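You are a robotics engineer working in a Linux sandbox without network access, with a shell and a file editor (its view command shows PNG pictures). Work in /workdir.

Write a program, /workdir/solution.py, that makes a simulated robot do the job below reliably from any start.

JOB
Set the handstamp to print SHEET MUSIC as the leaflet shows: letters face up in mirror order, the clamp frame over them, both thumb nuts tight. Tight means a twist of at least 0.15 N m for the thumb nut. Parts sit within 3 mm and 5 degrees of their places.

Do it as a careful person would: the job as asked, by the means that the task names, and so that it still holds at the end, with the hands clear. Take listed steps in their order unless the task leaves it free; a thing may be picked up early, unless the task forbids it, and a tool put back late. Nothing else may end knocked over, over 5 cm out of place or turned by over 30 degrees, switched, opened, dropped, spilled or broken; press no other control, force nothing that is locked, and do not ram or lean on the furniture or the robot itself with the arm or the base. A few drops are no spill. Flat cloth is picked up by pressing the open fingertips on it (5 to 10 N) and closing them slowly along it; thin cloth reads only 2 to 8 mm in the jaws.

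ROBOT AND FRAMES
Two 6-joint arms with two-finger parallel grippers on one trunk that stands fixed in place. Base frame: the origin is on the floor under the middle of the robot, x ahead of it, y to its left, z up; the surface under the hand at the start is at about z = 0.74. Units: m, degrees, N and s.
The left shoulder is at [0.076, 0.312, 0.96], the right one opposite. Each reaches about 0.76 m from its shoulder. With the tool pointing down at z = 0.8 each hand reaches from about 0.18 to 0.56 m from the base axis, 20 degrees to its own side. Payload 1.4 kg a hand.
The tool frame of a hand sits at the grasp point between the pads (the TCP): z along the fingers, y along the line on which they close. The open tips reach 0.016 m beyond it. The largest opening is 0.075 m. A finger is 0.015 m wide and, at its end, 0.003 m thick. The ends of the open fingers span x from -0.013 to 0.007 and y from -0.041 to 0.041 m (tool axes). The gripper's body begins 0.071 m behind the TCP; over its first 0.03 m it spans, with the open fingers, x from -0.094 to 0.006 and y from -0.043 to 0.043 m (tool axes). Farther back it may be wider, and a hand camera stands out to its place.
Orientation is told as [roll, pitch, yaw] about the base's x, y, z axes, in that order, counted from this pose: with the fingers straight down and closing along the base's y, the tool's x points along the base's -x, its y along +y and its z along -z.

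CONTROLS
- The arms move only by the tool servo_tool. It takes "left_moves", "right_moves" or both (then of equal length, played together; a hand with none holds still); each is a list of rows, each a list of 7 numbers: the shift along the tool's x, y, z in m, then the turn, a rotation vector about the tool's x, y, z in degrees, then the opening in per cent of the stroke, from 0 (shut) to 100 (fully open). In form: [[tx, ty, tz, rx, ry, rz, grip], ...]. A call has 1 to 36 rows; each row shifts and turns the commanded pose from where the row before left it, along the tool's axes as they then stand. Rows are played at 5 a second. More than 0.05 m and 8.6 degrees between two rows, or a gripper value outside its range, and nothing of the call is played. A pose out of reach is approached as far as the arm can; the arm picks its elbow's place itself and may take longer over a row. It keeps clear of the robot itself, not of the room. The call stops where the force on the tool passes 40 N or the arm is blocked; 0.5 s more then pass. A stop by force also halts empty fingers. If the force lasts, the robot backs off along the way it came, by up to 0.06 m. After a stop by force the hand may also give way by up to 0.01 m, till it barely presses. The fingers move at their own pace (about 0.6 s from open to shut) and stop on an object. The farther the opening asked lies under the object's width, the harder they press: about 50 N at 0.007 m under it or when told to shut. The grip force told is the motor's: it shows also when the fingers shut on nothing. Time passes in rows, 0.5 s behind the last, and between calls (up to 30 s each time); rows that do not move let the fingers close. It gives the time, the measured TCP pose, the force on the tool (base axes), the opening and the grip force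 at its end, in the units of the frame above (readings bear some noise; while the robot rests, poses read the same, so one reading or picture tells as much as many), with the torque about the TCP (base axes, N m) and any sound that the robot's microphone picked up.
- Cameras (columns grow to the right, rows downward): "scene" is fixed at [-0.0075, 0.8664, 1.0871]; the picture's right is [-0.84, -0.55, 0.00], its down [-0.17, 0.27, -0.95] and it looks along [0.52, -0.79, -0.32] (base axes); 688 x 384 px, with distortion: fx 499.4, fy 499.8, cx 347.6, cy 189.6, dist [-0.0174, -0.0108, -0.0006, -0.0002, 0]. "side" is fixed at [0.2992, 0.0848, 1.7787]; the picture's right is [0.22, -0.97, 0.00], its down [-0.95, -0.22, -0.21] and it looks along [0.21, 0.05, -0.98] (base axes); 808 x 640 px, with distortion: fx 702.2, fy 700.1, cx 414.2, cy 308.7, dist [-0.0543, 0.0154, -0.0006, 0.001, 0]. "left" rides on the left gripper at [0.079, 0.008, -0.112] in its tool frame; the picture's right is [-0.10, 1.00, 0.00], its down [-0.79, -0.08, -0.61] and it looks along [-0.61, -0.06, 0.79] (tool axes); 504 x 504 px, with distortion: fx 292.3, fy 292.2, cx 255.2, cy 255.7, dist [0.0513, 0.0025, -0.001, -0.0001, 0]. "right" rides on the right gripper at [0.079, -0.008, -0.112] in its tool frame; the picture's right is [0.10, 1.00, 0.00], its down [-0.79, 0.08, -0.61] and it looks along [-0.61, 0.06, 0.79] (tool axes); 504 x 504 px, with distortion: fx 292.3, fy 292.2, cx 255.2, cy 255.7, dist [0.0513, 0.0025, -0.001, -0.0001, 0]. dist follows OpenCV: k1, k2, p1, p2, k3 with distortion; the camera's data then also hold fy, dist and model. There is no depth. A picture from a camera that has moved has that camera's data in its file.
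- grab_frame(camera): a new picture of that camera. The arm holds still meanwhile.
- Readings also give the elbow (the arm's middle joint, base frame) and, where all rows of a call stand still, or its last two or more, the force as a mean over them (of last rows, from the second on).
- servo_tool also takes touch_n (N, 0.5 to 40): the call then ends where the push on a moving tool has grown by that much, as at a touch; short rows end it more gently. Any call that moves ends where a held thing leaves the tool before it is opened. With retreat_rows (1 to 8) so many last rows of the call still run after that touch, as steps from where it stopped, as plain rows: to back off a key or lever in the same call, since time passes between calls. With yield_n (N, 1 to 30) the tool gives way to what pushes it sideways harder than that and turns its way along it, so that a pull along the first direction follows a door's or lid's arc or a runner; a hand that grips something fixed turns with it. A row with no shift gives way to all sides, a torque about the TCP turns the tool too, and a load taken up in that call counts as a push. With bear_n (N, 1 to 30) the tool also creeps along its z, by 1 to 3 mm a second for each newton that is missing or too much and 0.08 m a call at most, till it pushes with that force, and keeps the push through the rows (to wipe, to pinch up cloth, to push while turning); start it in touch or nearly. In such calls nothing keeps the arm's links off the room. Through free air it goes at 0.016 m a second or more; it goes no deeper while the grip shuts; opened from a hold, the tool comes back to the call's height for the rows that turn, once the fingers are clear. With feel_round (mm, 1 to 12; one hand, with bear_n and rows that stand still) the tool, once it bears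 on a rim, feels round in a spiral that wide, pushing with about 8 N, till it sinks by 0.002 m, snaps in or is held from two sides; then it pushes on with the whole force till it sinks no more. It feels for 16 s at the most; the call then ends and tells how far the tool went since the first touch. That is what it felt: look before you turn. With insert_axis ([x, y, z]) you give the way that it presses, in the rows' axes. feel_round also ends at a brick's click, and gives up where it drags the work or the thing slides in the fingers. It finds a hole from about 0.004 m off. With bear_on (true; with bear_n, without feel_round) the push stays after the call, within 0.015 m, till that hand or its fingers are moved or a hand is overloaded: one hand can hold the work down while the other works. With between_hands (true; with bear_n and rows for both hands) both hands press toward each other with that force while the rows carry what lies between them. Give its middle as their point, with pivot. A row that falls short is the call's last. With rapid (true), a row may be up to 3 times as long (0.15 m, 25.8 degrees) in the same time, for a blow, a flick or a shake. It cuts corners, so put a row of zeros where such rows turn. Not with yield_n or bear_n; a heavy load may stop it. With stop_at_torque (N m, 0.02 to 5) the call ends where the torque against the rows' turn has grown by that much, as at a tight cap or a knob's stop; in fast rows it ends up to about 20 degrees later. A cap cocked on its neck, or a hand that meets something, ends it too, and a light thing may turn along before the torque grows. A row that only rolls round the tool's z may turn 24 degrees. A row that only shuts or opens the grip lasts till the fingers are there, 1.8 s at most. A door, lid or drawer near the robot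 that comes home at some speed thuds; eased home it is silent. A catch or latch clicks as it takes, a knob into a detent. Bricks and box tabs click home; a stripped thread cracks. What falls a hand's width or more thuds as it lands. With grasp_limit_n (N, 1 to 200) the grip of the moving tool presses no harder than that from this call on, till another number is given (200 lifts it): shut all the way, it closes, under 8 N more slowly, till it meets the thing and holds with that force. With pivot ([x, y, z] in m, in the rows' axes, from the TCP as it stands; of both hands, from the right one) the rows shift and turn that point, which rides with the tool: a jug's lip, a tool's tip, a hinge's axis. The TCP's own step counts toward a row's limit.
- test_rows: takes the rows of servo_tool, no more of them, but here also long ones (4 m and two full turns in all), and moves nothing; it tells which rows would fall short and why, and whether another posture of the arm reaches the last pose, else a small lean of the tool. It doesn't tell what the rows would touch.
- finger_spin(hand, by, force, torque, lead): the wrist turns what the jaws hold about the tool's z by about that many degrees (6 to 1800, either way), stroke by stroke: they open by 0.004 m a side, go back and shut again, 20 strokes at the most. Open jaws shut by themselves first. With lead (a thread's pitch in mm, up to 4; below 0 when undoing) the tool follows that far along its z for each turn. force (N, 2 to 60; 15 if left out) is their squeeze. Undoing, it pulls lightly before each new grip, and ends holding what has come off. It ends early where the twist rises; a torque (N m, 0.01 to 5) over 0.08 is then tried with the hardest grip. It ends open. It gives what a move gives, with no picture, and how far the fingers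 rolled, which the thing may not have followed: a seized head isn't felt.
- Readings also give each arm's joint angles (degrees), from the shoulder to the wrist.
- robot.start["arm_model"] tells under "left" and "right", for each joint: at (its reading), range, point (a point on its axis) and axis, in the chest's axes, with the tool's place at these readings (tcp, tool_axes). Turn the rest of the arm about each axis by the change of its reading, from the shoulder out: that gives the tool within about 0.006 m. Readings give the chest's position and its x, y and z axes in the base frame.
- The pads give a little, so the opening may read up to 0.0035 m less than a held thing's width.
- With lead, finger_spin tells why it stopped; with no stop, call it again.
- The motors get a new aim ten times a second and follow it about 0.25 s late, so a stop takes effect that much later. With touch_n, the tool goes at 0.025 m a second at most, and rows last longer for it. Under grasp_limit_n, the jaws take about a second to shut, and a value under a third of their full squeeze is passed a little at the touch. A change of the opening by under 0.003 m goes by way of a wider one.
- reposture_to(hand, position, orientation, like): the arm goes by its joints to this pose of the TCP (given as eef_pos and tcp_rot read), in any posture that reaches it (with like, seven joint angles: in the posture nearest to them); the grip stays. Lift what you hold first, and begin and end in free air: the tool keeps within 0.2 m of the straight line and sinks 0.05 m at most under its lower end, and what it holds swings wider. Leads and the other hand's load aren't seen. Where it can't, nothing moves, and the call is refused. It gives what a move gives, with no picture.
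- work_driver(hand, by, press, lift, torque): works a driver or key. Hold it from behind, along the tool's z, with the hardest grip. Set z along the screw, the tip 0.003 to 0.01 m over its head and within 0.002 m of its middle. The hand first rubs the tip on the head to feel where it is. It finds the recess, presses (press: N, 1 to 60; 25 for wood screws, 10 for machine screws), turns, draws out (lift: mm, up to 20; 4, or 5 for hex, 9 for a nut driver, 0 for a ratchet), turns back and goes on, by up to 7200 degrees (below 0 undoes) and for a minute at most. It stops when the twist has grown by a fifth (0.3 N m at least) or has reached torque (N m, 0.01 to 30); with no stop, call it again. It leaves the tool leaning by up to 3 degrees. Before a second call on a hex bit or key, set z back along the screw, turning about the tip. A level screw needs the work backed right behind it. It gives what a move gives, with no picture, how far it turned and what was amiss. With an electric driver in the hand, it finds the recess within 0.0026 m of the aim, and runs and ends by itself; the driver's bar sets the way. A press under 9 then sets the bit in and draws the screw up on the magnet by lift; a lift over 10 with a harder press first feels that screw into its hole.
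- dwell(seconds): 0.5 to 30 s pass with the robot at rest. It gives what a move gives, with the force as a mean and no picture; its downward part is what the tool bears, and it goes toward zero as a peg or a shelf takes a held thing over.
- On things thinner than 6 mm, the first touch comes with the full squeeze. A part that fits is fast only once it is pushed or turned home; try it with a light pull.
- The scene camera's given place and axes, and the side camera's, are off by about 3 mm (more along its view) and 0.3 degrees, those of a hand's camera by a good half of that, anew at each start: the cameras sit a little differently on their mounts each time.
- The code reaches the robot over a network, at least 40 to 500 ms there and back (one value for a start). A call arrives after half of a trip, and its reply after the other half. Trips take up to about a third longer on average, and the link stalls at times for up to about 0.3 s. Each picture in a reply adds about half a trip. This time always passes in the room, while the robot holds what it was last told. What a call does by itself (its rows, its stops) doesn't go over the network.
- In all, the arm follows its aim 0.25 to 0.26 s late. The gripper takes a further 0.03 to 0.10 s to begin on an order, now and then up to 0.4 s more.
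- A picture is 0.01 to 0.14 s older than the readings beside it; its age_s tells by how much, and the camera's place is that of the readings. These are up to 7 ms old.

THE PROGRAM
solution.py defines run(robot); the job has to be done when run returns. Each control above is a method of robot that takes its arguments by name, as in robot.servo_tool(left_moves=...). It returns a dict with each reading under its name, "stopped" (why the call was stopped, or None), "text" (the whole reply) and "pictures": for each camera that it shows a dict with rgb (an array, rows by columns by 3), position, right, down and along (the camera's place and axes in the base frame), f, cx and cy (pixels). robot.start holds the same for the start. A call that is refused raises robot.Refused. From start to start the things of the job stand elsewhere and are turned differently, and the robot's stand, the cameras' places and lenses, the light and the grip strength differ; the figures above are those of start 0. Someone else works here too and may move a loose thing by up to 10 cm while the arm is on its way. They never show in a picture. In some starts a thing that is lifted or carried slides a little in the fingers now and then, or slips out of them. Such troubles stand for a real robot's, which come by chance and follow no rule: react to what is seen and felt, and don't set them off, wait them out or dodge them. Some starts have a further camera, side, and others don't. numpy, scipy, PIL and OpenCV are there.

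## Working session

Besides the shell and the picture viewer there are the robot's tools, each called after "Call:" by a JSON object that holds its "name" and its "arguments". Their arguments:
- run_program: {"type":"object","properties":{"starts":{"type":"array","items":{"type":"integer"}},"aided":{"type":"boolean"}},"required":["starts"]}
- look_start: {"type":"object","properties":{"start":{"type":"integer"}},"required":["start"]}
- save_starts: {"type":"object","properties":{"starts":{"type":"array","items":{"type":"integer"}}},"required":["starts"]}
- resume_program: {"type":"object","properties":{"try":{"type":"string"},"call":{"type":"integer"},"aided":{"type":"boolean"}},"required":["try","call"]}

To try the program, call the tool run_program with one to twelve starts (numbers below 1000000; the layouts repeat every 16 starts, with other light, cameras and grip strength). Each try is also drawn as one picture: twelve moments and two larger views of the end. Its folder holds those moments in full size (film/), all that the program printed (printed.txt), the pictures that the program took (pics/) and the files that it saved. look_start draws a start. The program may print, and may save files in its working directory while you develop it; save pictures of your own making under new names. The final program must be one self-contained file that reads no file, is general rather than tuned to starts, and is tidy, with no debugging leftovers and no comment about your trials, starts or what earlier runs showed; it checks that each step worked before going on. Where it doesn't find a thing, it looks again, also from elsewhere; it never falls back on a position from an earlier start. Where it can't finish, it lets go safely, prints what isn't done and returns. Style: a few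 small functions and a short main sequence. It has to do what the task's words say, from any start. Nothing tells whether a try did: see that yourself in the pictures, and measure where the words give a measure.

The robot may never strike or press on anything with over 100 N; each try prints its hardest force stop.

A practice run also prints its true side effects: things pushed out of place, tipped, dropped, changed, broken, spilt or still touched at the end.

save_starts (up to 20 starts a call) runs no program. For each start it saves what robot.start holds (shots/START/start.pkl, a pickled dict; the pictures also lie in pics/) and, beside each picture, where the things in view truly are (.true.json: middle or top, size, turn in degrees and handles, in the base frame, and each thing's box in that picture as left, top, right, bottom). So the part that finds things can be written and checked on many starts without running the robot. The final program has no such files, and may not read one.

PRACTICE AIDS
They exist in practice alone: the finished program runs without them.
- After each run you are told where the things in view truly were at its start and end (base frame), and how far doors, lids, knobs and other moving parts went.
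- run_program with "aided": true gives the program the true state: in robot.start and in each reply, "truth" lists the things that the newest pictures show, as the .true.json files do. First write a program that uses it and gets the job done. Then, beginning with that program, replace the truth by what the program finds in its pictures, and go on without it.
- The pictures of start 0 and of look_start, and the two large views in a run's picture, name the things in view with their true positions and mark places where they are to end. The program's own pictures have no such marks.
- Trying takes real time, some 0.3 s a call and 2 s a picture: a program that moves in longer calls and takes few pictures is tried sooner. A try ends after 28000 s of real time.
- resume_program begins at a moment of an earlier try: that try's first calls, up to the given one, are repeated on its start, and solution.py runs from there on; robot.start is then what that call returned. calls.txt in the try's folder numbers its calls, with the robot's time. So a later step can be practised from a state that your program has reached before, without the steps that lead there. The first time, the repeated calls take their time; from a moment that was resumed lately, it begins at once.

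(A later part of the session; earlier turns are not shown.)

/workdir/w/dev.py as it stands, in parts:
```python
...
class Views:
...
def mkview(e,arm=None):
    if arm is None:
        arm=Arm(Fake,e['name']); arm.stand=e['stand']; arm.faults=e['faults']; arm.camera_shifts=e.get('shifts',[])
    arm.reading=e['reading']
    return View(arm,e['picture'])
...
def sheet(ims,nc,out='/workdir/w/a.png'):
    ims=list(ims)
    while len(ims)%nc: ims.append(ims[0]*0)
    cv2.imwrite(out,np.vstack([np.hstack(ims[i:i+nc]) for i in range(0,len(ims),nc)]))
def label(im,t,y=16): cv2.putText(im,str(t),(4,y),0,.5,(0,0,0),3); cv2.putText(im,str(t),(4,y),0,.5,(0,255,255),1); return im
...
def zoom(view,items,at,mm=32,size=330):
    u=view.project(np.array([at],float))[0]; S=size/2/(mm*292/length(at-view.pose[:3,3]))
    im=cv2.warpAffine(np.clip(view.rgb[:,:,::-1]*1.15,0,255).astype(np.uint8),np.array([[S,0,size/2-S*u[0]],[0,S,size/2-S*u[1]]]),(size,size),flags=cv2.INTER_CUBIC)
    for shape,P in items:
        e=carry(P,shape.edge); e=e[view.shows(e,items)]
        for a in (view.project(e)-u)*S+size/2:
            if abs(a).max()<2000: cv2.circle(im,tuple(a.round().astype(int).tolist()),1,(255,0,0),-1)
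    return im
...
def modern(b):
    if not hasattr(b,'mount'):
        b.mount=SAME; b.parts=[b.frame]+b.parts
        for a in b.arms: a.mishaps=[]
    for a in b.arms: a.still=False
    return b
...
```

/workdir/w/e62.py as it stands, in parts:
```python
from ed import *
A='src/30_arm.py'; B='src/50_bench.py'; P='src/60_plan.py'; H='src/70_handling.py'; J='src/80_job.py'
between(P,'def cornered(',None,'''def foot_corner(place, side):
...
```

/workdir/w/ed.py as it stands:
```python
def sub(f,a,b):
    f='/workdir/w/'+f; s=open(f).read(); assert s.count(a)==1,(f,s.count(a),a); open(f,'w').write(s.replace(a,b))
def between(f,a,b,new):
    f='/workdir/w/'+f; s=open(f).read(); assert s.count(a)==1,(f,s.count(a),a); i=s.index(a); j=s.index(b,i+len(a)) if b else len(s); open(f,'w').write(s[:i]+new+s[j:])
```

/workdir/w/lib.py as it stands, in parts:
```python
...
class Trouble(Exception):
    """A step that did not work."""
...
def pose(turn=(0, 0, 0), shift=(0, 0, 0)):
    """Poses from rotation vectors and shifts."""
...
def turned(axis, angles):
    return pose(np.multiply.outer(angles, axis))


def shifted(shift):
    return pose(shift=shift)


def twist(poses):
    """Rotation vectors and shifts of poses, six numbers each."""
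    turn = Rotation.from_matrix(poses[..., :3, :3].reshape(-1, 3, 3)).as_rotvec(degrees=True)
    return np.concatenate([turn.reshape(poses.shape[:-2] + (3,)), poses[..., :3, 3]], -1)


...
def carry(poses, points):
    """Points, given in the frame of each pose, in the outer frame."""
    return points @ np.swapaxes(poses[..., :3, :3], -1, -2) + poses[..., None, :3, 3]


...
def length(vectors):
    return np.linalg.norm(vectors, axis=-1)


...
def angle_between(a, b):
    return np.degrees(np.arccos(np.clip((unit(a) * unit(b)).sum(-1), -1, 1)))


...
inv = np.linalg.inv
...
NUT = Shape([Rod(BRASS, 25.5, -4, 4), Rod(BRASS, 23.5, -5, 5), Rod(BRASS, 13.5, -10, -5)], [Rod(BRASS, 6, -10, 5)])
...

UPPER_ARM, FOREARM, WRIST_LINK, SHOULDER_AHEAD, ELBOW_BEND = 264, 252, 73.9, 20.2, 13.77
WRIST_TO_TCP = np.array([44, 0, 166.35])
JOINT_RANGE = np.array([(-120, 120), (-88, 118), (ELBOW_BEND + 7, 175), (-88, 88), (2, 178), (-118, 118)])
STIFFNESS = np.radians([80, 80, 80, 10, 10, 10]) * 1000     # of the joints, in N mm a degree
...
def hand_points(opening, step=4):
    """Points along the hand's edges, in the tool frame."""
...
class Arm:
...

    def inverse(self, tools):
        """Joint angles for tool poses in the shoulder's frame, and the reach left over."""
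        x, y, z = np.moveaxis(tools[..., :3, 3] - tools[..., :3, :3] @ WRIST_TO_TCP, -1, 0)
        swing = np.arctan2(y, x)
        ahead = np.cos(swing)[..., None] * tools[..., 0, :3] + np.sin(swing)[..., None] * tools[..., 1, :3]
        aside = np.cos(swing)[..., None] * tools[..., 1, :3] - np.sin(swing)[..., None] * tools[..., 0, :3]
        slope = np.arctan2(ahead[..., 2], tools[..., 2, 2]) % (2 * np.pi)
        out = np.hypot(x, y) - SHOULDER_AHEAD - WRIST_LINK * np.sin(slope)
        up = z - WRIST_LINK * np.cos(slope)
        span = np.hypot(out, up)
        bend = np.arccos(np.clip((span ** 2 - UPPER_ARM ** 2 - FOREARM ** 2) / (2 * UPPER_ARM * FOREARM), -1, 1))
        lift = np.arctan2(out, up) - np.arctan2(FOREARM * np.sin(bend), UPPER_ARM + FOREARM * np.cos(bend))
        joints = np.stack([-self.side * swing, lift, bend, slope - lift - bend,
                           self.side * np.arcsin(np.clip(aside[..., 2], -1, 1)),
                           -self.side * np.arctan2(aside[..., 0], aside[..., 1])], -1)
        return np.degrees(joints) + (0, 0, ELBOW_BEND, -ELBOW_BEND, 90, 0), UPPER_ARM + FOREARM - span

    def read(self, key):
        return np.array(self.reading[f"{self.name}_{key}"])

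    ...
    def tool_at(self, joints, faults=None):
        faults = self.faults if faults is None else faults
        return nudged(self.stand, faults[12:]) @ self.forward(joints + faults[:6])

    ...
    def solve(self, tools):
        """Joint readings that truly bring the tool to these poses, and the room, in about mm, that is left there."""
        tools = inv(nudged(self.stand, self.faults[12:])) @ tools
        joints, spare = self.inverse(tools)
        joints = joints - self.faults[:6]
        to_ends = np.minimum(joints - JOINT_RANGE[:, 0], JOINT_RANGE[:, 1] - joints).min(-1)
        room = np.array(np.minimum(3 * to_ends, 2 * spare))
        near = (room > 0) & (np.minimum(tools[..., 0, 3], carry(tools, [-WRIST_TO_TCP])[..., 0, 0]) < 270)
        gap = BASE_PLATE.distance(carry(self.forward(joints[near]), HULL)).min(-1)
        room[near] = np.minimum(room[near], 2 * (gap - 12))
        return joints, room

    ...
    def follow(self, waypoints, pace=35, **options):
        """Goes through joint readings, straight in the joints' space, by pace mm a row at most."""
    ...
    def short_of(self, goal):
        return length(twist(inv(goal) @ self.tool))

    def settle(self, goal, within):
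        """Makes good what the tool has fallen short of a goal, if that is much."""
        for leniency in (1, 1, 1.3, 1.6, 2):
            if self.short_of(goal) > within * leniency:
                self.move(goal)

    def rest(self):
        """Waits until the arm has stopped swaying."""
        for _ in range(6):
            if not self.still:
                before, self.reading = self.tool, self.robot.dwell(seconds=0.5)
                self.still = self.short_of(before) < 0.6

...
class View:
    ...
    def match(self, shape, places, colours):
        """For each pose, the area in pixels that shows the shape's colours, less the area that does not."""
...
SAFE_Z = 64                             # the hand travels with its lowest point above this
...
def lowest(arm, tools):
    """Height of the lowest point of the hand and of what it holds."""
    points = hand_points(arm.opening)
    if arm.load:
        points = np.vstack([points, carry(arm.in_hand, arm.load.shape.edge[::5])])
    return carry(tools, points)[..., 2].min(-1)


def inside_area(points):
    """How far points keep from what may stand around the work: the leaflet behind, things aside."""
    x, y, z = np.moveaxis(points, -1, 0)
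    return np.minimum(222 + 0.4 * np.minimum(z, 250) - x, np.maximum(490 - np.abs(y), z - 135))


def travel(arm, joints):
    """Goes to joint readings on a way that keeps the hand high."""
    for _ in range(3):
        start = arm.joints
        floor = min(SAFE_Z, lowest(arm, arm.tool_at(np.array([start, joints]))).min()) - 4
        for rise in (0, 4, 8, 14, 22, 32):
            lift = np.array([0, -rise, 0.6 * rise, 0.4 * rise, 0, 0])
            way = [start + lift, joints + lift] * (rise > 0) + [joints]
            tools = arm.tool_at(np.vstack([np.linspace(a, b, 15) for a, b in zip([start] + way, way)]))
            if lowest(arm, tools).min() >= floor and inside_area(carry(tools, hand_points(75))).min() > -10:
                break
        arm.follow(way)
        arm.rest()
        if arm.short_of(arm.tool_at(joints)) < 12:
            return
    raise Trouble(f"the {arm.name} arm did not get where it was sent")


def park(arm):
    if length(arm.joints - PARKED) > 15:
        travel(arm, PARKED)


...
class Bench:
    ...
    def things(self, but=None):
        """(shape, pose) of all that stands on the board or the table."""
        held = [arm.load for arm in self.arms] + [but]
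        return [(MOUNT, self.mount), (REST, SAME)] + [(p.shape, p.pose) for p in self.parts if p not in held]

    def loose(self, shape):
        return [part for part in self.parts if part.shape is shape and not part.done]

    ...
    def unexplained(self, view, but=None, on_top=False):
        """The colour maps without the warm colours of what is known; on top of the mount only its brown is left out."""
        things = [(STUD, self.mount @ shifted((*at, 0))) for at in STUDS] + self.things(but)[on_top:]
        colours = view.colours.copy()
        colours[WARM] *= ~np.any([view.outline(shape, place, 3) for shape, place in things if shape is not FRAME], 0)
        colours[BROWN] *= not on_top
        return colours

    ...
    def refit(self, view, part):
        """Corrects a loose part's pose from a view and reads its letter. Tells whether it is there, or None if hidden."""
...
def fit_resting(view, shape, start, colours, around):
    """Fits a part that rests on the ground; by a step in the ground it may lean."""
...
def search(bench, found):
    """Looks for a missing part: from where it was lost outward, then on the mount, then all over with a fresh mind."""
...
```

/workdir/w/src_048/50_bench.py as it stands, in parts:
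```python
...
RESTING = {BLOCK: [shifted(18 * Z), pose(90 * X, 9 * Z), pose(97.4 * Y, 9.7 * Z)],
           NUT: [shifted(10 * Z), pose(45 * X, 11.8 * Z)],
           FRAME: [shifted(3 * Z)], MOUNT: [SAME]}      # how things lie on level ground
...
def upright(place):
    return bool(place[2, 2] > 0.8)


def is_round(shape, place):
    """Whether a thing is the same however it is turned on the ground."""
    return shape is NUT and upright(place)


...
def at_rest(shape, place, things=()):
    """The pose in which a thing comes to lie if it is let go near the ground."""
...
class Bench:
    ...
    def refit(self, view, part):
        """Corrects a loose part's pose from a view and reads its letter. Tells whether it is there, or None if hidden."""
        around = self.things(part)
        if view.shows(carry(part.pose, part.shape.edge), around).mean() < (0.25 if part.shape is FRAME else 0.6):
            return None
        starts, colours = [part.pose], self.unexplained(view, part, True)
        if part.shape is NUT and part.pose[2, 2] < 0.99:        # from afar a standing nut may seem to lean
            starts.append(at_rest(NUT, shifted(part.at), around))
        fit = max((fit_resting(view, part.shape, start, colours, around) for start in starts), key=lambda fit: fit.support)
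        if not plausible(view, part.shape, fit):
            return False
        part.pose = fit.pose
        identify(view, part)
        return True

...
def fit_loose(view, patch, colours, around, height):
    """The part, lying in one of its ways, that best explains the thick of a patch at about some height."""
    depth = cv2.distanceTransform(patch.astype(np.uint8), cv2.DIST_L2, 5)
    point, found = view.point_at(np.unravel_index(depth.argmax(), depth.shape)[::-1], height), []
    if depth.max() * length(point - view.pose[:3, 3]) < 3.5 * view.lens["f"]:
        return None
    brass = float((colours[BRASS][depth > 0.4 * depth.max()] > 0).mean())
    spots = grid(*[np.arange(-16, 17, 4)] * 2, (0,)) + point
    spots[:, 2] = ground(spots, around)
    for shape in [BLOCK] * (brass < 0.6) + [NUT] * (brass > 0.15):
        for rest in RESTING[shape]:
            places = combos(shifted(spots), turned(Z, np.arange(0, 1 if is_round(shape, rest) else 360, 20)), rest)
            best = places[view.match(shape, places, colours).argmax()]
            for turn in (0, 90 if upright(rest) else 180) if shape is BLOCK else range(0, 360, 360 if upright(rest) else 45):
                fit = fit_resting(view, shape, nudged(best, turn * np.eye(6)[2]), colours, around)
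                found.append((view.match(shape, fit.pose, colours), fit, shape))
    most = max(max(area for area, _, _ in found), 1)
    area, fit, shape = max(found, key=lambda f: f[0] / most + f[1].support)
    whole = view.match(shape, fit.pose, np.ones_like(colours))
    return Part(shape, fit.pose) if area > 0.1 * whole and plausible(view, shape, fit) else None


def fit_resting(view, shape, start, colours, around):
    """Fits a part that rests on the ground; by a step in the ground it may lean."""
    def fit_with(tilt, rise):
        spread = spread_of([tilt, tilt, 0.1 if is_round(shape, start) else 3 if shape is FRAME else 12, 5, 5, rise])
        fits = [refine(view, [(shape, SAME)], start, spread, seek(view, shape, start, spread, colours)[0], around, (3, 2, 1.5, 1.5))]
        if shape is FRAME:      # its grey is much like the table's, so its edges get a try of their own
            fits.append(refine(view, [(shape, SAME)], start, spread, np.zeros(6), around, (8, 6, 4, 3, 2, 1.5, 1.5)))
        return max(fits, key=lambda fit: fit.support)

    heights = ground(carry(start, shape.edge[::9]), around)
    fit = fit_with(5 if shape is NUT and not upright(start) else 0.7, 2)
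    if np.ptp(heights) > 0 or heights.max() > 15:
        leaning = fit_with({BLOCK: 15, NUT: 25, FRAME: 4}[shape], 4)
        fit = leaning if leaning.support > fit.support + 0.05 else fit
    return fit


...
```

```bash
cd /workdir/w; cat > t75.py <<'E'
import re,glob,sys
out=[]
for f in sorted(glob.glob(f'/workdir/runs/{sys.argv[1]}/log.txt')):
    L=open(f).read().splitlines()
    for i,l in enumerate(L):
        if 'seat_block' in l:
            s=[]
            for m in L[i+1:]:
                if 'slide' in m or ' dip ' in m:
                    s.append([float(x) for x in re.findall(r'-?\d+\.?\d*',m.split('[')[1])])
                    if ' dip ' in m: break
            side=int(re.search(r'side(-?\d)',l)[1]); sl=re.search(r'sl(\d+)(\w)',l)
            ok=abs(s[-1][0])<7 and abs(s[-1][1])<7 and -8<s[-1][2]<5
            out.append((side,ok,int(sl[1]),sl[2],f.split('/')[3][9:],s))
import numpy as np
for side in(1,-1):
  for ok in (False,True):
    R=[r for r in out if r[0]==side and r[1]==ok]
    print('side',side,ok,len(R),'touch mean',np.mean([r[5][0] for r in R],0).round(1),np.std([r[5][0] for r in R],0).round(1))
    for r in sorted(R,key=lambda r:r[2])[:(99 if not ok else 14)]:
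        print('  ',r[4],r[2],r[3],' | '.join(' '.join(f'{x:.0f}' if k<2 else f'{x:.1f}' for k,x in enumerate(p)) for p in r[5][:5]),len(r[5]))
E
python3 t75.py '048_*'; sed -n 150,200p dev.py; cat ../stub.py build.py
```

```text
side 1 False 19 touch mean [-2.3  2.4  9.6] [1.4 0.8 0.9]
   26 1 c -3 3 8.7 | -2 -4 8.0 | 2 -5 8.3 | 0 -6 8.5 | 3 -5 8.2 12
   26 2 c 0 4 10.6 | -2 -4 10.7 | 3 -5 9.8 | 0 -6 10.0 | 3 -5 10.2 12
   29 2 c -1 2 9.3 | 3 -5 8.6 | 5 0 8.4 | 4 -5 8.3 | 6 -0 8.6 12
   25 3 b -2 2 9.1 | 1 -4 8.9 | 5 -1 7.8 | 3 -4 8.5 | 6 -1 8.4 12
   32 3 b -2 3 8.2 | 2 -4 7.4 | 6 -0 7.2 | 3 -3 7.3 | 6 -0 7.9 12
   29 4 b -1 3 10.2 | 3 -6 10.8 | 22 -6 11.8 | 15 -10 13.1 | 26 -6 14.0 12
   29 4 b -2 1 9.2 | 2 -6 9.2 | 4 -1 9.2 | 3 -6 9.5 | 5 -1 9.6 12
   35 4 b -0 2 9.0 | 2 -4 7.6 | 4 0 7.4 | 2 -4 7.6 | 5 0 8.6 12
   35 4 b -4 2 9.3 | 2 -6 9.5 | 5 -2 9.2 | 3 -6 9.6 | 5 -2 9.3 12
   31 8 b -3 4 7.6 | 2 -5 8.1 | 5 -1 7.9 | 3 -5 8.3 | 6 -1 9.3 12
   31 9 b -3 2 9.5 | 1 -5 9.7 | 5 -0 8.7 | 3 -4 9.3 | 6 -1 9.1 12
   34 9 b -4 2 10.7 | 1 -6 10.5 | 5 -2 9.9 | 2 -6 10.4 | 5 -2 10.0 12
   34 9 b -4 2 9.3 | 1 -6 9.8 | 5 -2 9.4 | 3 -6 10.0 | 5 -2 10.0 12
   28 21 c -3 1 9.7 | -0 -4 8.7 | 4 -3 10.2 | 3 -4 9.1 | 4 -3 9.6 12
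   31 30 c -2 3 11.3 | 2 -6 9.2 | 4 -5 6.5 | 3 -6 5.1 | 4 -5 6.5 12
   31 39 c -5 3 10.4 | 1 -8 11.1 | 20 -4 11.5 | 15 -8 10.6 | 23 -4 11.1 12
   33 42 c -1 2 10.1 | 2 -5 10.9 | 4 -2 10.6 | 2 -6 11.1 | 5 -2 11.0 12
   36 51 c -2 1 9.8 | -0 -7 8.5 | 2 -2 9.3 | 0 -7 9.1 | 2 -3 9.7 12
   28 54 c -4 2 10.1 | -1 -5 10.7 | 5 -2 10.8 | 1 -5 11.0 | 5 -2 11.1 12
side 1 True 37 touch mean [-2.6  2.8  9.4] [1.  0.9 1.5]
   26 1 c -0 2 9.7 | -1 -3 8.7 | 4 -4 8.9 | 2 -5 8.7 | 4 -4 9.0 12
   29 1 c -2 3 10.4 | 3 -7 8.7 | 5 -2 8.6 | 2 -6 8.4 | 5 -2 8.3 12
   29 1 c -2 3 10.4 | 2 -5 9.6 | 5 -2 9.3 | 3 -5 9.1 | 5 -2 9.4 12
   36 2 c -2 2 7.7 | 2 -5 6.7 | 4 -2 6.2 | 2 -4 6.2 | 4 -2 6.0 8
   31 3 b -3 3 8.2 | 2 -5 7.4 | 5 -1 6.9 | 3 -5 7.0 | 5 -1 7.4 12
   31 3 b -3 2 8.6 | 3 -6 7.4 | 4 -2 7.5 | 3 -6 7.3 | 5 -2 7.6 8
   32 3 b -4 3 7.1 | 1 -4 6.8 | 4 -1 6.6 | 2 -5 6.8 | 5 -1 6.7 8
   35 3 b -4 2 8.6 | -0 -4 8.7 | 5 -0 8.0 | 3 -4 7.8 | 5 -0 7.9 8
   35 3 b -3 3 8.5 | 0 -3 8.1 | 5 -1 6.0 | 3 -3 6.3 | 5 -1 6.5 8
   35 3 b -2 3 8.6 | 3 -3 7.3 | 5 -1 6.8 | 3 -4 7.3 | 5 -0 7.3 8
   31 4 b -3 2 8.5 | 2 -6 7.5 | 4 -1 6.9 | 2 -6 7.2 | 6 -1 8.6 8
   31 4 b -3 4 8.7 | 3 -4 7.5 | 5 0 7.1 | 3 -4 7.2 | 6 0 7.5 8
   32 4 b -4 4 8.5 | 2 -5 7.9 | 4 -2 7.4 | 2 -5 7.7 | 4 -2 7.8 8
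   34 4 b -3 2 9.6 | 0 -4 9.9 | 6 -0 9.2 | 3 -4 9.4 | 6 -0 9.4 8
side -1 False 5 touch mean [0.6 2.9 8.8] [2.1 1.4 3.6]
   26 1 c 3 1 12.3 | -4 -8 10.8 | -5 -5 11.3 | -4 -8 11.6 | -12 -0 11.8 12
   26 3 b -3 5 2.0 | -10 -15 3.7 | -29 -1 -5.3 | -11 6 -15.6 4
   28 13 b 0 2 11.6 | -4 -10 13.3 | -6 -8 12.1 | -5 -10 13.3 | -8 -8 11.9 12
   29 26 c 1 3 9.3 | -4 -7 9.0 | -6 -6 7.7 | -5 -7 9.5 | -6 -6 8.4 12
   27 38 c 2 4 8.8 | -4 -4 8.7 | -5 -4 7.4 | -5 -5 10.2 | -6 -5 9.1 12
side -1 True 64 touch mean [1.4 2.4 9.2] [1.1 0.8 1.2]
   32 0 c 1 2 8.4 | -3 -5 6.8 | -5 -3 5.9 | -0 1 -2.6 4
   25 1 c 0 2 8.4 | -2 -3 7.7 | -5 -1 6.2 | -4 -3 6.7 | -6 -1 6.4 8
   27 1 c 2 2 8.7 | -2 -6 7.6 | -5 -2 7.3 | -2 -5 7.8 | -5 -2 7.2 8
   29 1 c 2 3 9.5 | -1 -6 8.9 | -6 -4 7.2 | -4 -6 9.2 | -6 -4 7.8 12
   32 1 c 1 2 8.5 | -1 -6 8.0 | -6 -3 4.9 | -1 -0 -2.5 4
   36 1 c 1 3 7.2 | -4 -5 5.6 | -6 -3 4.6 | -1 2 -4.0 4
   30 2 c 2 3 9.2 | -2 -6 9.4 | -6 -4 7.0 | -4 -6 8.1 | -7 -4 6.6 8
   27 3 b 1 1 8.0 | -3 -6 7.2 | -6 -2 6.7 | -3 -6 7.3 | -6 -3 7.3 8
   36 3 c 1 2 8.6 | -1 -5 8.3 | -5 -2 4.2 | -1 1 -2.8 4
   29 4 c 2 3 9.8 | -2 -4 8.3 | -5 -2 6.2 | -3 -4 6.3 | -5 -3 4.8 6
   30 4 b 3 2 9.1 | -0 -6 8.4 | -6 -3 6.9 | -4 -6 6.3 | -6 -3 5.1 6
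   34 4 b 1 3 10.1 | -2 -6 9.4 | -6 -4 7.7 | -4 -6 8.1 | -6 -4 6.1 8
   36 4 b 4 3 8.5 | 1 -3 8.2 | -5 -1 6.6 | -3 -3 7.8 | -5 -2 6.4 8
   27 6 c 2 2 9.2 | -1 -4 8.4 | -6 -1 7.5 | -3 -4 7.7 | -6 -1 7.5 8
    logging('reads_right',lambda r,view,letter,place,sl:not r and f"  unread {letter}")
    logging('sink',lambda r,arm,place,offs,w=0:f"  sink {np.round(offs[0])} {held_at(arm,place).round(1)}")
    ho=Bench.height_of; Bench.height_of=lambda s,p:(lambda h:(print(now(),'HEIGHT',kind(p.shape),round(h,1)),h)[1])(ho(s,p))
    logging('fit_mount',lambda r,*a:0<r.support<0.4 and f"  weak mount {r.support:.2f} {twist(r.pose).round(1)}")
    n=[0]; init=Bench.__init__; persist=lib.persist; cal=Bench.calibrate; sur=Bench.survey
    def init2(s,robot):
        if resume: s.__dict__.update(load(robot,resume).__dict__)
        else: init(s,robot)
        BENCH[0]=s
    Bench.__init__=init2
    first=int(resume.split('step')[1]) if resume else 0
    if resume: Bench.calibrate=lambda s,a:None; Bench.survey=lambda s:setattr(Bench,'survey',sur)
    def persist2(b,what,*a):
        n[0]+=1
        if n[0]-1<first or n[0]-1>=upto: return
        save(b,f'step{n[0]-1}'); print(what,'|',' '.join(f"{p.letter or kind(p.shape)[0].lower()}{p.at[:2].round().astype(int)}" for p in b.parts if not p.done))
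        persist(b,what,*a)
    lib.persist=persist2
    try: lib.run(robot); save(BENCH[0],'end')
    except Exception: tell(traceback.format_exc()[-700:])
    sys.stdout.flush(); sys.stdout=out
def from_view(robot,run,k):
    e=Views(run)[k]; b=modern(e['bench']); BASE[0]=e['call']; BENCH[0]=b
    for a in b.arms: a.robot=robot
    return b
def true(robot,arm,name,near=None):
    """true pose of a thing relative to the mount (aided runs)"""
    T=robot.grab_frame(camera=arm.name)['truth']; T=T['things'] if isinstance(T,dict) else T
    M=[t for t in T if t['name']=='stamp mount']; TRUTH.append(M[0] if M else TRUTH[-1]); m=TRUTH[-1]
    C=[t for t in T if name in t['name']]
    if not C: return None
    o=np.array([*m['centre'][:2],.747]); rel=lambda t:1000*(np.array(t['centre'])-o)
    t=min(C,key=lambda t:length(rel(t)-(arm.tool[:3,3] if near is None else near)))
    return f"{rel(t).round(1)} yaw {t['yaw']-m['yaw']:.1f} tilt {t.get('tilt')} m{(1000*o[:2]).round(1)}"
import sys
open('/workdir/solution.py','w').write(f"""import os; os.environ['OMP_NUM_THREADS']='1'; os.environ['OPENBLAS_NUM_THREADS']='1'
import sys; sys.path.insert(0,'/workdir/w')
from dev import *
def run(robot): full(robot{''.join(','+a for a in sys.argv[1:])})
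""")
import glob,sys
src=''.join(open(f).read() for f in sorted(glob.glob('/workdir/w/src/*.py'))).rstrip()+'\n'
open('/workdir/w/lib.py','w').write(src)
if 'final' in sys.argv: open('/workdir/solution.py','w').write(src)
print(len(src.splitlines()),'lines')
```

```bash
cd /workdir/w
cat ed.py; cat > e1.py <<'E'
from ed import *
f='src/30_arm.py'
sub(f,'''    def inverse(self, tools):
        """Joint angles for tool poses in the shoulder's frame, and the reach left over."""''','''    def inverse(self, tools, least_bend=0):
        """Joint angles that come nearest to tool poses in the shoulder's frame, and the reach left over."""''')
sub(f,'''        lift = np.arctan2(out, up) -''','''        bend = np.maximum(bend, np.radians(least_bend))
        lift = np.arctan2(out, up) -''')
sub(f,'''        joints, spare = self.inverse(tools)
''','''        joints, spare = self.inverse(tools, LEAST_BEND + self.faults[2])
''')
sub(f,'''UPPER_ARM, FOREARM, WRIST_LINK, SHOULDER_AHEAD, ELBOW_BEND = 264, 252, 73.9, 20.2, 13.77
''','''UPPER_ARM, FOREARM, WRIST_LINK, SHOULDER_AHEAD = 264, 252, 73.9, 20.2
ELBOW_BEND, LEAST_BEND = 13.77, 7       # the elbow's reading when it is straight, and how far it keeps from that
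''')
sub(f,'(ELBOW_BEND + 7, 175)','(ELBOW_BEND + LEAST_BEND, 175)')
sub(f,'''        """Makes good what the tool has fallen short of a goal, if that is much."""
''','''        """Makes good what the tool has fallen short of a goal, as far as that is in reach."""
        goal = self.tool_at(np.clip(self.solve(goal)[0], *JOINT_RANGE.T))
''')
f='src/50_bench.py'
between(f,'def travel(arm, joints):','def park(arm):','''def travel(arm, joints):
    """Goes to joint readings on a way that keeps the hand high."""
    for _ in range(3):
        start = arm.joints
        for rise in (0, 4, 8, 14, 22, 32):
            lift = np.array([0, -rise, 0.6 * rise, 0.4 * rise, 0, 0])
            way = [start + lift, joints + lift] * (rise > 0) + [joints]
            tools = arm.tool_at(np.vstack([np.linspace(a, b, 15) for a, b in zip([start] + way, way)]))
            across = tools[15:30] if rise else tools
            if lowest(arm, across).min() > SAFE_Z - 9 and inside_area(carry(tools, hand_points(75))).min() > -10:
                break
        arm.follow(way)
        arm.rest()
        if arm.short_of(arm.tool_at(joints)) < 12:
            return
    raise Trouble(f"the {arm.name} arm did not get where it was sent")


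''')
E
python3 e1.py; python3 build.py; sed -n '/^def travel/,/^PARKED/p' lib.py; cat t70.py t71.py t22.py
```

```text
def sub(f,a,b):
    f='/workdir/w/'+f; s=open(f).read(); assert s.count(a)==1,(f,s.count(a),a); open(f,'w').write(s.replace(a,b))
def between(f,a,b,new):
    f='/workdir/w/'+f; s=open(f).read(); assert s.count(a)==1,(f,s.count(a),a); i=s.index(a); j=s.index(b,i+len(a)) if b else len(s); open(f,'w').write(s[:i]+new+s[j:])
1723 lines
def travel(arm, joints):
    """Goes to joint readings on a way that keeps the hand high."""
    for _ in range(3):
        start = arm.joints
        for rise in (0, 4, 8, 14, 22, 32):
            lift = np.array([0, -rise, 0.6 * rise, 0.4 * rise, 0, 0])
            way = [start + lift, joints + lift] * (rise > 0) + [joints]
            tools = arm.tool_at(np.vstack([np.linspace(a, b, 15) for a, b in zip([start] + way, way)]))
            across = tools[15:30] if rise else tools
            if lowest(arm, across).min() > SAFE_Z - 9 and inside_area(carry(tools, hand_points(75))).min() > -10:
                break
        arm.follow(way)
        arm.rest()
        if arm.short_of(arm.tool_at(joints)) < 12:
            return
    raise Trouble(f"the {arm.name} arm did not get where it was sent")


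def park(arm):
    if length(arm.joints - PARKED) > 15:
        travel(arm, PARKED)


PARKED = np.array([-40, 0, 95, 85, 90, -40])
from dev import *
# notice anew in given views, without the loose nuts
ims=[]
for run,ks,at in eval(sys.argv[1]):
    V=Views(run)
    for k in ks:
        e=V[k]; v=mkview(e); b=modern(e['bench']); v.mount=b.mount
        b.parts=[p for p in b.parts if p.shape is not NUT or p.done]
        b.notice(v)
        N=b.loose(NUT); print(run,k,[(p.at.round(1),p.pose[:3,2].round(2)) for p in N])
        ims.append(label(zoom(v,[(p.shape,p.pose) for p in N],np.array(at,float),40,260),f"{run[4:]} {k}"))
sheet(ims,5)
from dev import *
# nuts as noticed in the survey views of whole runs, against the truth
n=int(sys.argv[2]); V=Views(f'{sys.argv[1]}_start{n}'); T=[t for t in truth(n) if 'nut' in t['name']]; out=[]
for k in range(19,min(34,len(V))):
    e=V[k]
    if e['load']: break
    v=mkview(e); b=modern(e['bench']); v.mount=b.mount
    b.parts=[p for p in b.parts if p.shape is not NUT]; b.notice(v)
    for p in b.loose(NUT):
        t=min(T,key=lambda t:length(t['at']-p.at)); out.append(f"{k}:{length((t['at']-p.at)[:2]):.0f}mm {angle_between(p.pose[:3,2],Z):.0f}/{t['tilt']}")
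print(n,' | '.join(out))
from dev import *
import json
def world(n,dx=0):
    b=Bench(type('R',(),{'start':{**Fake.start,'left_opening':.075,'right_opening':.075}})); T=truth(n)
    m=[t for t in T if t['name']=='stamp mount'][0]
    for a in b.arms: a.stand=shifted(-1000*np.array([m['centre'][0]+dx/1000,m['centre'][1],.747]))@a.shoulder
    for t in T:
        g=ground(t['at'][None])[0]; at=np.array([*t['at'][:2],g])
        if 'letter' in t['name']:
            rest=RESTING[BLOCK][{0:0,90:1,97:2}[t['tilt']]]
            b.parts.append(Part(BLOCK,shifted(at)@turned(Z,t['yaw']+90)@rest,t['name'][7].upper()))
        elif 'nut' in t['name']: b.parts.append(Part(NUT,shifted(at)@RESTING[NUT][0]))
    return b
if __name__=='__main__':
  for n in map(int,sys.argv[1:]):
    b=world(n); print('== layout',n,b.arms[0].stand[:3,3]); t0=time.time(); allo=[]
    jobs=[(l,pocket_goals(l,at)) for l,at in POCKETS]+[('F',np.array([shifted(np.outer((56, 40), Z)) @ turned(Z, turn) for turn in (0, 180)]))]+[('N',shifted(np.array([*at,NUT_Z]) + np.outer((20, 6), Z))[None]) for at in STUDS]
    for letter,goals in jobs:
        p=b.loose(FRAME)[0] if letter=='F' else min(b.loose(NUT),key=lambda p:length(p.at-goals[0,-1,:3,3])) if letter=='N' else [p for p in b.parts if p.letter==letter and not p.done][0]; out=[]
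        try:
            for k in range(5):
                r=Route(b,p,goals); first=r.first_pick()
                if not first:
                    m=max(long_reach(b,a,p,44 if p.shape is NUT or upright(p.pose) else 58)[0] for a in b.arms); out.append(f'fetch{m:.0f}'); p.pose=at_rest(p.shape,free_spots(b,p)[0]@shifted(-p.at)@p.pose); continue
                arm,tool,g=first; arm.load=p; arm.in_hand=inv(g)
                P,goal=r.next_place(arm); sd='' if not goal else ' +-'[int(np.sign(round(P[0,0,2],3)))]; P=P[-1] if goal else P; arm.load=None; t2=P@g; p.pose=P if goal else at_rest(p.shape,P)
                e=lambda T:f"{arm.solve(T)[0][2]-ELBOW_BEND:.0f}"
                out.append(f"{arm.name[0]}{desc(tool).split()[0][2:]}/{e(tool)}>{desc(t2).split()[0][2:]}/{e(t2)}{sd.strip()}")
                if goal: break
        except Trouble as e: out.append('FAIL '+str(e)); p.pose=goals[0,-1]; arm.load=None
        if letter=='F': p.pose=shifted(27*Z)
        p.done=True; allo.append(letter+':'+','.join(out))
        if letter=='N':
            p.pose=shifted((*p.at[:2],NUT_Z)); a,s=plan_stroke(b,p); allo.append(f"st{a.name[0]}{len(s)}{desc(s[0]).split()[0]}/{(a.solve(s)[0][:,2]-ELBOW_BEND).min():.0f}")
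    print(' '.join(allo),round(time.time()-t0),flush=True)
```

```bash
cd /workdir/w; cat > e2.py <<'E'
from ed import *
f='src/50_bench.py'
sub(f,'NUT: [shifted(10 * Z), pose(45 * X, 11.8 * Z)],','NUT: [shifted(10 * Z), pose(180 * Y, 5 * Z), pose(90 * Y, 12.75 * Z), pose(45 * Y, 11.8 * Z)],')
sub(f,'''    return shape is NUT and upright(place)
''','''    return shape is NUT and abs(place[2, 2]) > 0.8


def spins(shape, step):
    """The turns about its own axis that leave a part as it is."""
    return turned(Z, np.arange(0, 360, step if shape is NUT else 360))


def spun_like(shape, place, other):
    """Of the poses that stand for the same as a part's pose, the one nearest to another."""
    alike = place @ spins(shape, 5)
    return alike[length(twist(alike @ inv(other))[:, :3]).argmin()]
''')
sub(f,'''        if part.shape is NUT and part.pose[2, 2] < 0.99:        # from afar a standing nut may seem to lean
            starts.append(at_rest(NUT, shifted(part.at), around))
''','''        if part.shape is NUT:       # from afar it is hard to tell which way up a nut lies
            starts += [at_rest(NUT, shifted(part.at) @ rest, around) for rest in RESTING[NUT][:2] if rest[2, 2] * part.pose[2, 2] < 0.99]
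''')
sub(f,'''        part.pose = fit.pose
        identify''','''        part.pose = spun_like(part.shape, fit.pose, part.pose)
        identify''')
sub(f,'range(0, 360, 360 if upright(rest) else 45)','range(0, 360, 360 if is_round(shape, rest) else 45)')
sub(f,'fit = fit_with(5 if shape is NUT and not upright(start) else 0.7, 2)','fit = fit_with(5 if shape is NUT and not is_round(shape, start) else 0.7, 2)')
E
python3 e2.py; python3 build.py; grep -n "NUT\|nut" ../runs/048_start30/log.txt | sed -n 1,40p | cut -c1-150; grep -n "NUT\|nut" ../runs/048_start28/log.txt | sed -n 1,30p | cut -c1-150
```

```text
1734 lines
170:fastening the left nut | n[162 278] n[-212 -157]
171:c578 v100 1216s fetch NUT None [162. 278.   3.] up0.85 
172:c578 v100 1218s take left NUT None [162. 278.   3.] up0.85 sl40c sk-0 
175:c596 v102 1247s take left NUT None [-168.  -39.    3.] up1.00 sl0c sk-0 
177:c606 v104 1264s start_nut sl0c sk-0 
200:c739 v123 1819s HEIGHT NUT 40.2
202:fastening the right nut | n[-212 -157]
203:c739 v123 1819s take left NUT None [-212. -157.    3.] up1.00 sl20b sk-0 
205:c749 v125 1839s start_nut sl22b sk2 
207:c758 v126 1854s fastening the right nut: it slipped out of the fingers
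209:c771 v130 1889s take left NUT None [-208. -140.    4.] up0.72 sl19c sk2 
210:c774 v131 1897s fastening the right nut: it lies otherwise than it did
211:c774 v131 1897s take right NUT None [-208. -143.   -1.] up1.00 sl0b sk0 
214:c798 v134 1948s take right NUT None [-133. -201.   -1.] up1.00 sl0b sk-0 
218:c818 v137 1989s take right NUT None [-132. -201.   -0.] up1.00 sl0b sk0 
221:c837 v140 2023s take right NUT None [-131. -201.   -0.] up1.00 sl0b sk-0 
225:c859 v143 2060s take right NUT None [-133. -201.   -0.] up1.00 sl0b sk-0 
228:c879 v146 2097s take right NUT None [-132. -200.   -0.] up1.00 sl0b sk0 
231:c899 v149 2132s take right NUT None [-131. -201.   -0.] up1.00 sl0b sk-0 
234:c919 v152 2163s take right NUT None [-132. -201.   -0.] up1.00 sl0b sk-0 
237:c939 v155 2198s take right NUT None [-131. -200.   -0.] up1.00 sl0b sk-0 
240:c957 v158 2230s take right NUT None [-131. -201.   -0.] up1.00 sl0b sk-0 
243:c975 v161 2259s take right NUT None [-131. -202.    0.] up1.00 sl0b sk0 
246:c994 v164 2292s take right NUT None [-131. -201.   -0.] up1.00 sl0b sk-0 
249:c1013 v167 2323s take right NUT None [-132. -202.   -0.] up1.00 sl0b sk-0 
252:c1032 v170 2354s take right NUT None [-131. -201.   -0.] up1.00 sl0b sk-0 
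255:c1051 v173 2383s take right NUT None [-131. -201.    0.] up1.00 sl0b sk-0 
258:c1070 v176 2416s take right NUT None [-131. -201.   -0.] up1.00 sl0b sk-0 
261:c1092 v179 2449s take right NUT None [-131. -200.    0.] up1.00 sl0b sk-0 
264:c1114 v182 2484s take right NUT None [-133. -202.   -0.] up1.00 sl0b sk-0 
267:c1134 v185 2516s take right NUT None [-129. -201.   -0.] up1.00 sl0b sk0 
270:c1153 v188 2544s take right NUT None [-132. -201.    0.] up1.00 sl0b sk-0 
273:c1172 v191 2573s take right NUT None [-131. -200.    0.] up1.00 sl0b sk0 
276:c1191 v194 2605s take right NUT None [-130. -201.    0.] up1.00 sl0b sk-0 
279:c1209 v197 2639s take right NUT None [-132. -201.   -0.] up1.00 sl0b sk0 
282:c1229 v200 2672s take right NUT None [-129. -201.    0.] up1.00 sl0b sk-0 
285:c1248 v203 2707s take right NUT None [-131. -201.   -0.] up1.00 sl0b sk-0 
288:c1268 v206 2758s take right NUT None [-131. -200.    0.] up1.00 sl0b sk0 
292:c1288 v209 2795s take right NUT None [-131. -200.    0.] up1.00 sl0b sk0 
295:c1308 v212 2848s take right NUT None [-130. -200.   -0.] up1.00 sl0b sk0 
212:fastening the left nut | n[ 63 180] n[ 183 -104]
213:c667 v108 1449s take left NUT None [ 63. 180.  11.] up0.77 sl16c sk3 
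214:c670 v109 1455s fastening the left nut: it lies otherwise than it did
215:c670 v109 1455s take left NUT None [ 62. 179.  10.] up1.00 sl20c sk-0 
217:c683 v111 1475s start_nut sl19c sk0 
247:c836 v131 2155s HEIGHT NUT 39.9
249:fastening the right nut | n[ 183 -104]
250:c836 v131 2155s take right NUT None [ 183. -104.    3.] up1.00 sl50c sk0 
253:c850 v133 2179s start_nut sl56c sk-1 
310:c983 v146 2540s fastening the right nut: it has come off its stud
312:c986 v147 2546s take right NUT None [-72. -96.  12.] up0.79 sl17c sk-10 
313:c989 v148 2552s fastening the right nut: it lies otherwise than it did
314:c989 v148 2553s take right NUT None [-73. -99.   8.] up1.00 sl5b sk0 
316:c999 v150 2571s start_nut sl3c sk-1 
329:c1076 v161 2882s fastening the right nut: it has come off its stud
331:c1134 v179 3001s take right NUT None [  5. -94.  36.] up0.71 sl12b sk11 
333:c1137 v180 3011s fastening the right nut: it lies otherwise than it did
334:c1137 v180 3012s take right NUT None [  5. -97.  34.] up1.00 sl0b sk-0 
337:c1149 v182 3038s start_nut sl1c sk1 
370:c1366 v212 3980s fastening the right nut: it does not get tight
379:c1438 v222 4303s fastening the right nut: it has come off its stud
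381:c1500 v241 4429s take right NUT None [  1. -95.  36.] up0.71 sl26c sk-5 
382:c1503 v242 4437s fastening the right nut: it lies otherwise than it did
383:c1503 v242 4438s take right NUT None [  0. -97.  35.] up1.00 sl5b sk0 
386:c1512 v244 4462s start_nut sl3b sk1 
393:c1540 v248 4507s fastening the right nut: it has come off its stud
395:c1556 v253 4543s take right NUT None [ -30. -153.   12.] up0.75 sl30b sk3 
397:c1565 v256 4569s fastening the right nut: it does not lie where it did
398:c1565 v256 4569s take right NUT None [ -29. -150.   11.] up0.82 sl30b sk2 
399:c1575 v259 4596s fastening the right nut: it does not lie where it did
```

```bash
cd /workdir/w; cat > t76.py <<'E'
from dev import *
import re
# supports of upright / upside-down in the views taken before a nut is grasped
ims=[]
for f in sorted(glob.glob(f'/workdir/runs/{sys.argv[1]}/log.txt')):
    run=f.split('/')[3]; V=Views(run); n=0
    for l in open(f):
        m=re.match(r'c\d+ v(\d+) \d+s take \w+ NUT None \[(.*)\]',l)
        if not m: continue
        n+=1
        if n>9: break
        k=int(m[1]); at=np.array(m[2].split(),float)
        if k>=len(V): continue
        e=V[k]; v=mkview(e); b=modern(e['bench']); v.mount=b.mount
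        if not b.loose(NUT): continue
        p=min(b.loose(NUT),key=lambda p:length(p.at-at)); around=b.things(p); col=b.unexplained(v,p,True)
        fits=[fit_resting(v,NUT,at_rest(NUT,shifted(p.at)@r,around),col,around) for r in RESTING[NUT][:2]]
        r=b.refit(v,p)
        print(run,k,at,' '.join(f"{x.support:.2f}/{v.match(NUT,x.pose,col):.0f}" for x in fits),'->',r,p.pose[2,2].round(2),'ang %.0f d %.0f'%(angle_between(v.pose[:3,3]-p.at,Z),length(v.pose[:3,3]-p.at)),flush=True)
        ims.append(label(zoom(v,[(NUT,p.pose)],p.at,22,160),f"{run[9:]} {k}"))
sheet(ims,9)
E
OMP_NUM_THREADS=1 python3 t76.py '048_*'
```

```text
048_start25 101 [-85.  68.  10.] 0.59/913 0.47/1033 -> True 0.99 ang 22 d 209
048_start25 102 [-86.  68.  10.] 0.64/1007 0.47/1142 -> True 1.0 ang 24 d 201
048_start25 123 [  58. -147.   10.] 0.49/1061 0.35/1184 -> True 1.0 ang 19 d 199
048_start25 125 [  -0. -187.   10.] 0.52/1078 0.38/1209 -> True 1.0 ang 24 d 196
048_start26 127 [ -7. 382.   2.] 0.57/891 0.42/997 -> True 1.0 ang 23 d 209
048_start26 148 [ -79. -262.   10.] 0.63/958 0.51/1076 -> True 1.0 ang 23 d 204
048_start27 115 [-88.  49.  12.] 0.56/1040 0.45/1144 -> True 1.0 ang 26 d 206
048_start27 116 [-88.  46.   9.] 0.53/1024 0.38/1156 -> True 1.0 ang 24 d 198
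048_start27 138 [ -80. -124.   13.] 0.55/940 0.43/1052 -> True 1.0 ang 23 d 207
048_start27 139 [ -80. -122.    8.] 0.53/1023 0.48/1064 -> True 1.0 ang 24 d 203
048_start28 108 [ 63. 180.  11.] 0.69/1227 0.52/1340 -> True 1.0 ang 34 d 196
048_start28 109 [ 62. 179.  10.] 0.69/1301 0.53/1427 -> True 1.0 ang 38 d 192
048_start28 131 [ 183. -104.    3.] 0.68/1922 0.55/1805 -> True 1.0 ang 58 d 169
048_start28 147 [-72. -96.  12.] 0.48/1094 0.55/1234 -> True -1.0 ang 31 d 203
048_start28 148 [-73. -99.   8.] 0.43/950 0.52/1071 -> True -1.0 ang 20 d 207
048_start28 179 [  5. -94.  36.] 0.59/442 0.41/459 -> True 1.0 ang 29 d 179
048_start28 180 [  5. -97.  34.] 0.53/493 0.42/558 -> True 1.0 ang 25 d 179
048_start28 241 [  1. -95.  36.] 0.60/527 0.52/508 -> True 1.0 ang 46 d 168
048_start28 242 [  0. -97.  35.] 0.55/521 0.51/599 -> True 1.0 ang 22 d 181
048_start29 108 [-149.  164.    3.] 0.60/866 0.45/980 -> True 1.0 ang 23 d 210
048_start29 129 [ 159. -149.    3.] 0.68/1332 0.36/1299 -> True 0.99 ang 50 d 184
048_start29 130 [ 162. -145.    4.] 0.68/1315 0.59/1339 -> True 0.99 ang 51 d 181
048_start30 100 [162. 278.   3.] 0.45/873 0.28/507 -> True 0.74 ang 51 d 182
048_start30 102 [-168.  -39.    3.] 0.63/933 0.39/1040 -> True 1.0 ang 22 d 209
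048_start30 123 [-212. -157.    3.] 0.74/834 0.56/907 -> True 1.0 ang 8 d 213
048_start30 130 [-208. -140.    4.] 0.65/1115 0.65/1231 -> True 1.0 ang 35 d 204
048_start30 131 [-208. -143.   -1.] 0.52/879 0.56/984 -> True 1.0 ang 22 d 211
048_start30 134 [-133. -201.   -1.] 0.48/920 0.52/1004 -> True 1.0 ang 22 d 210
048_start30 137 [-132. -201.   -0.] 0.53/907 0.56/989 -> True 1.0 ang 22 d 210
048_start30 140 [-131. -201.   -0.] 0.54/913 0.55/1001 -> True 1.0 ang 22 d 210
048_start30 143 [-133. -201.   -0.] 0.54/893 0.56/982 -> True 1.0 ang 22 d 210
048_start31 97 [-124.  289.    5.] 0.61/799 0.47/870 -> True 1.0 ang 10 d 214
048_start31 98 [-121.  289.    2.] 0.63/883 0.50/980 -> True 1.0 ang 23 d 209
048_start31 119 [-198.  -95.    5.] 0.62/817 0.47/900 -> True 1.0 ang 10 d 214
048_start31 120 [-203.  -96.    3.] 0.69/1136 0.54/1239 -> True 1.0 ang 37 d 201
048_start31 135 [-208.   21.    2.] 0.44/830 0.42/936 -> True 1.0 ang 16 d 216
048_start32 104 [-131. -104.    3.] 0.56/893 0.46/1012 -> True 1.0 ang 22 d 209
048_start32 125 [ 138. -148.    9.] 0.59/1695 0.38/1712 -> True 1.0 ang 51 d 182
048_start33 96 [-19. 372.   5.] 0.40/804 0.37/868 -> True 0.76 ang 9 d 213
048_start33 97 [-19. 367.   3.] 0.29/654 0.26/830 -> True 0.75 ang 24 d 211
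048_start33 100 [-231. -128.    2.] 0.62/874 0.48/958 -> True 1.0 ang 18 d 210
048_start33 121 [ -28. -357.    9.] 0.64/976 0.51/1069 -> True 1.0 ang 26 d 211
048_start33 122 [ -28. -355.    8.] 0.74/1184 0.57/1299 -> True 1.0 ang 35 d 199
048_start34 101 [  89. -152.   10.] 0.71/1530 0.50/1564 -> True 1.0 ang 49 d 180
048_start34 122 [ 53. 351.  10.] 0.81/1223 0.62/1343 -> True 1.0 ang 38 d 192
048_start35 90 [ 78. 143.  10.] 0.67/972 0.53/1075 -> True 1.0 ang 24 d 205
048_start35 113 [-251. -306.    3.] 0.60/813 0.43/906 -> True 1.0 ang 8 d 214
048_start36 90 [-101.  288.    5.] 0.51/1144 0.36/1294 -> True 0.78 ang 37 d 194
048_start36 113 [ 163. -180.    6.] 0.43/1388 0.36/1367 -> True 0.99 ang 60 d 170
048_start36 115 [-147. -320.    1.] 0.74/1161 0.56/1298 -> True 1.0 ang 32 d 200
```

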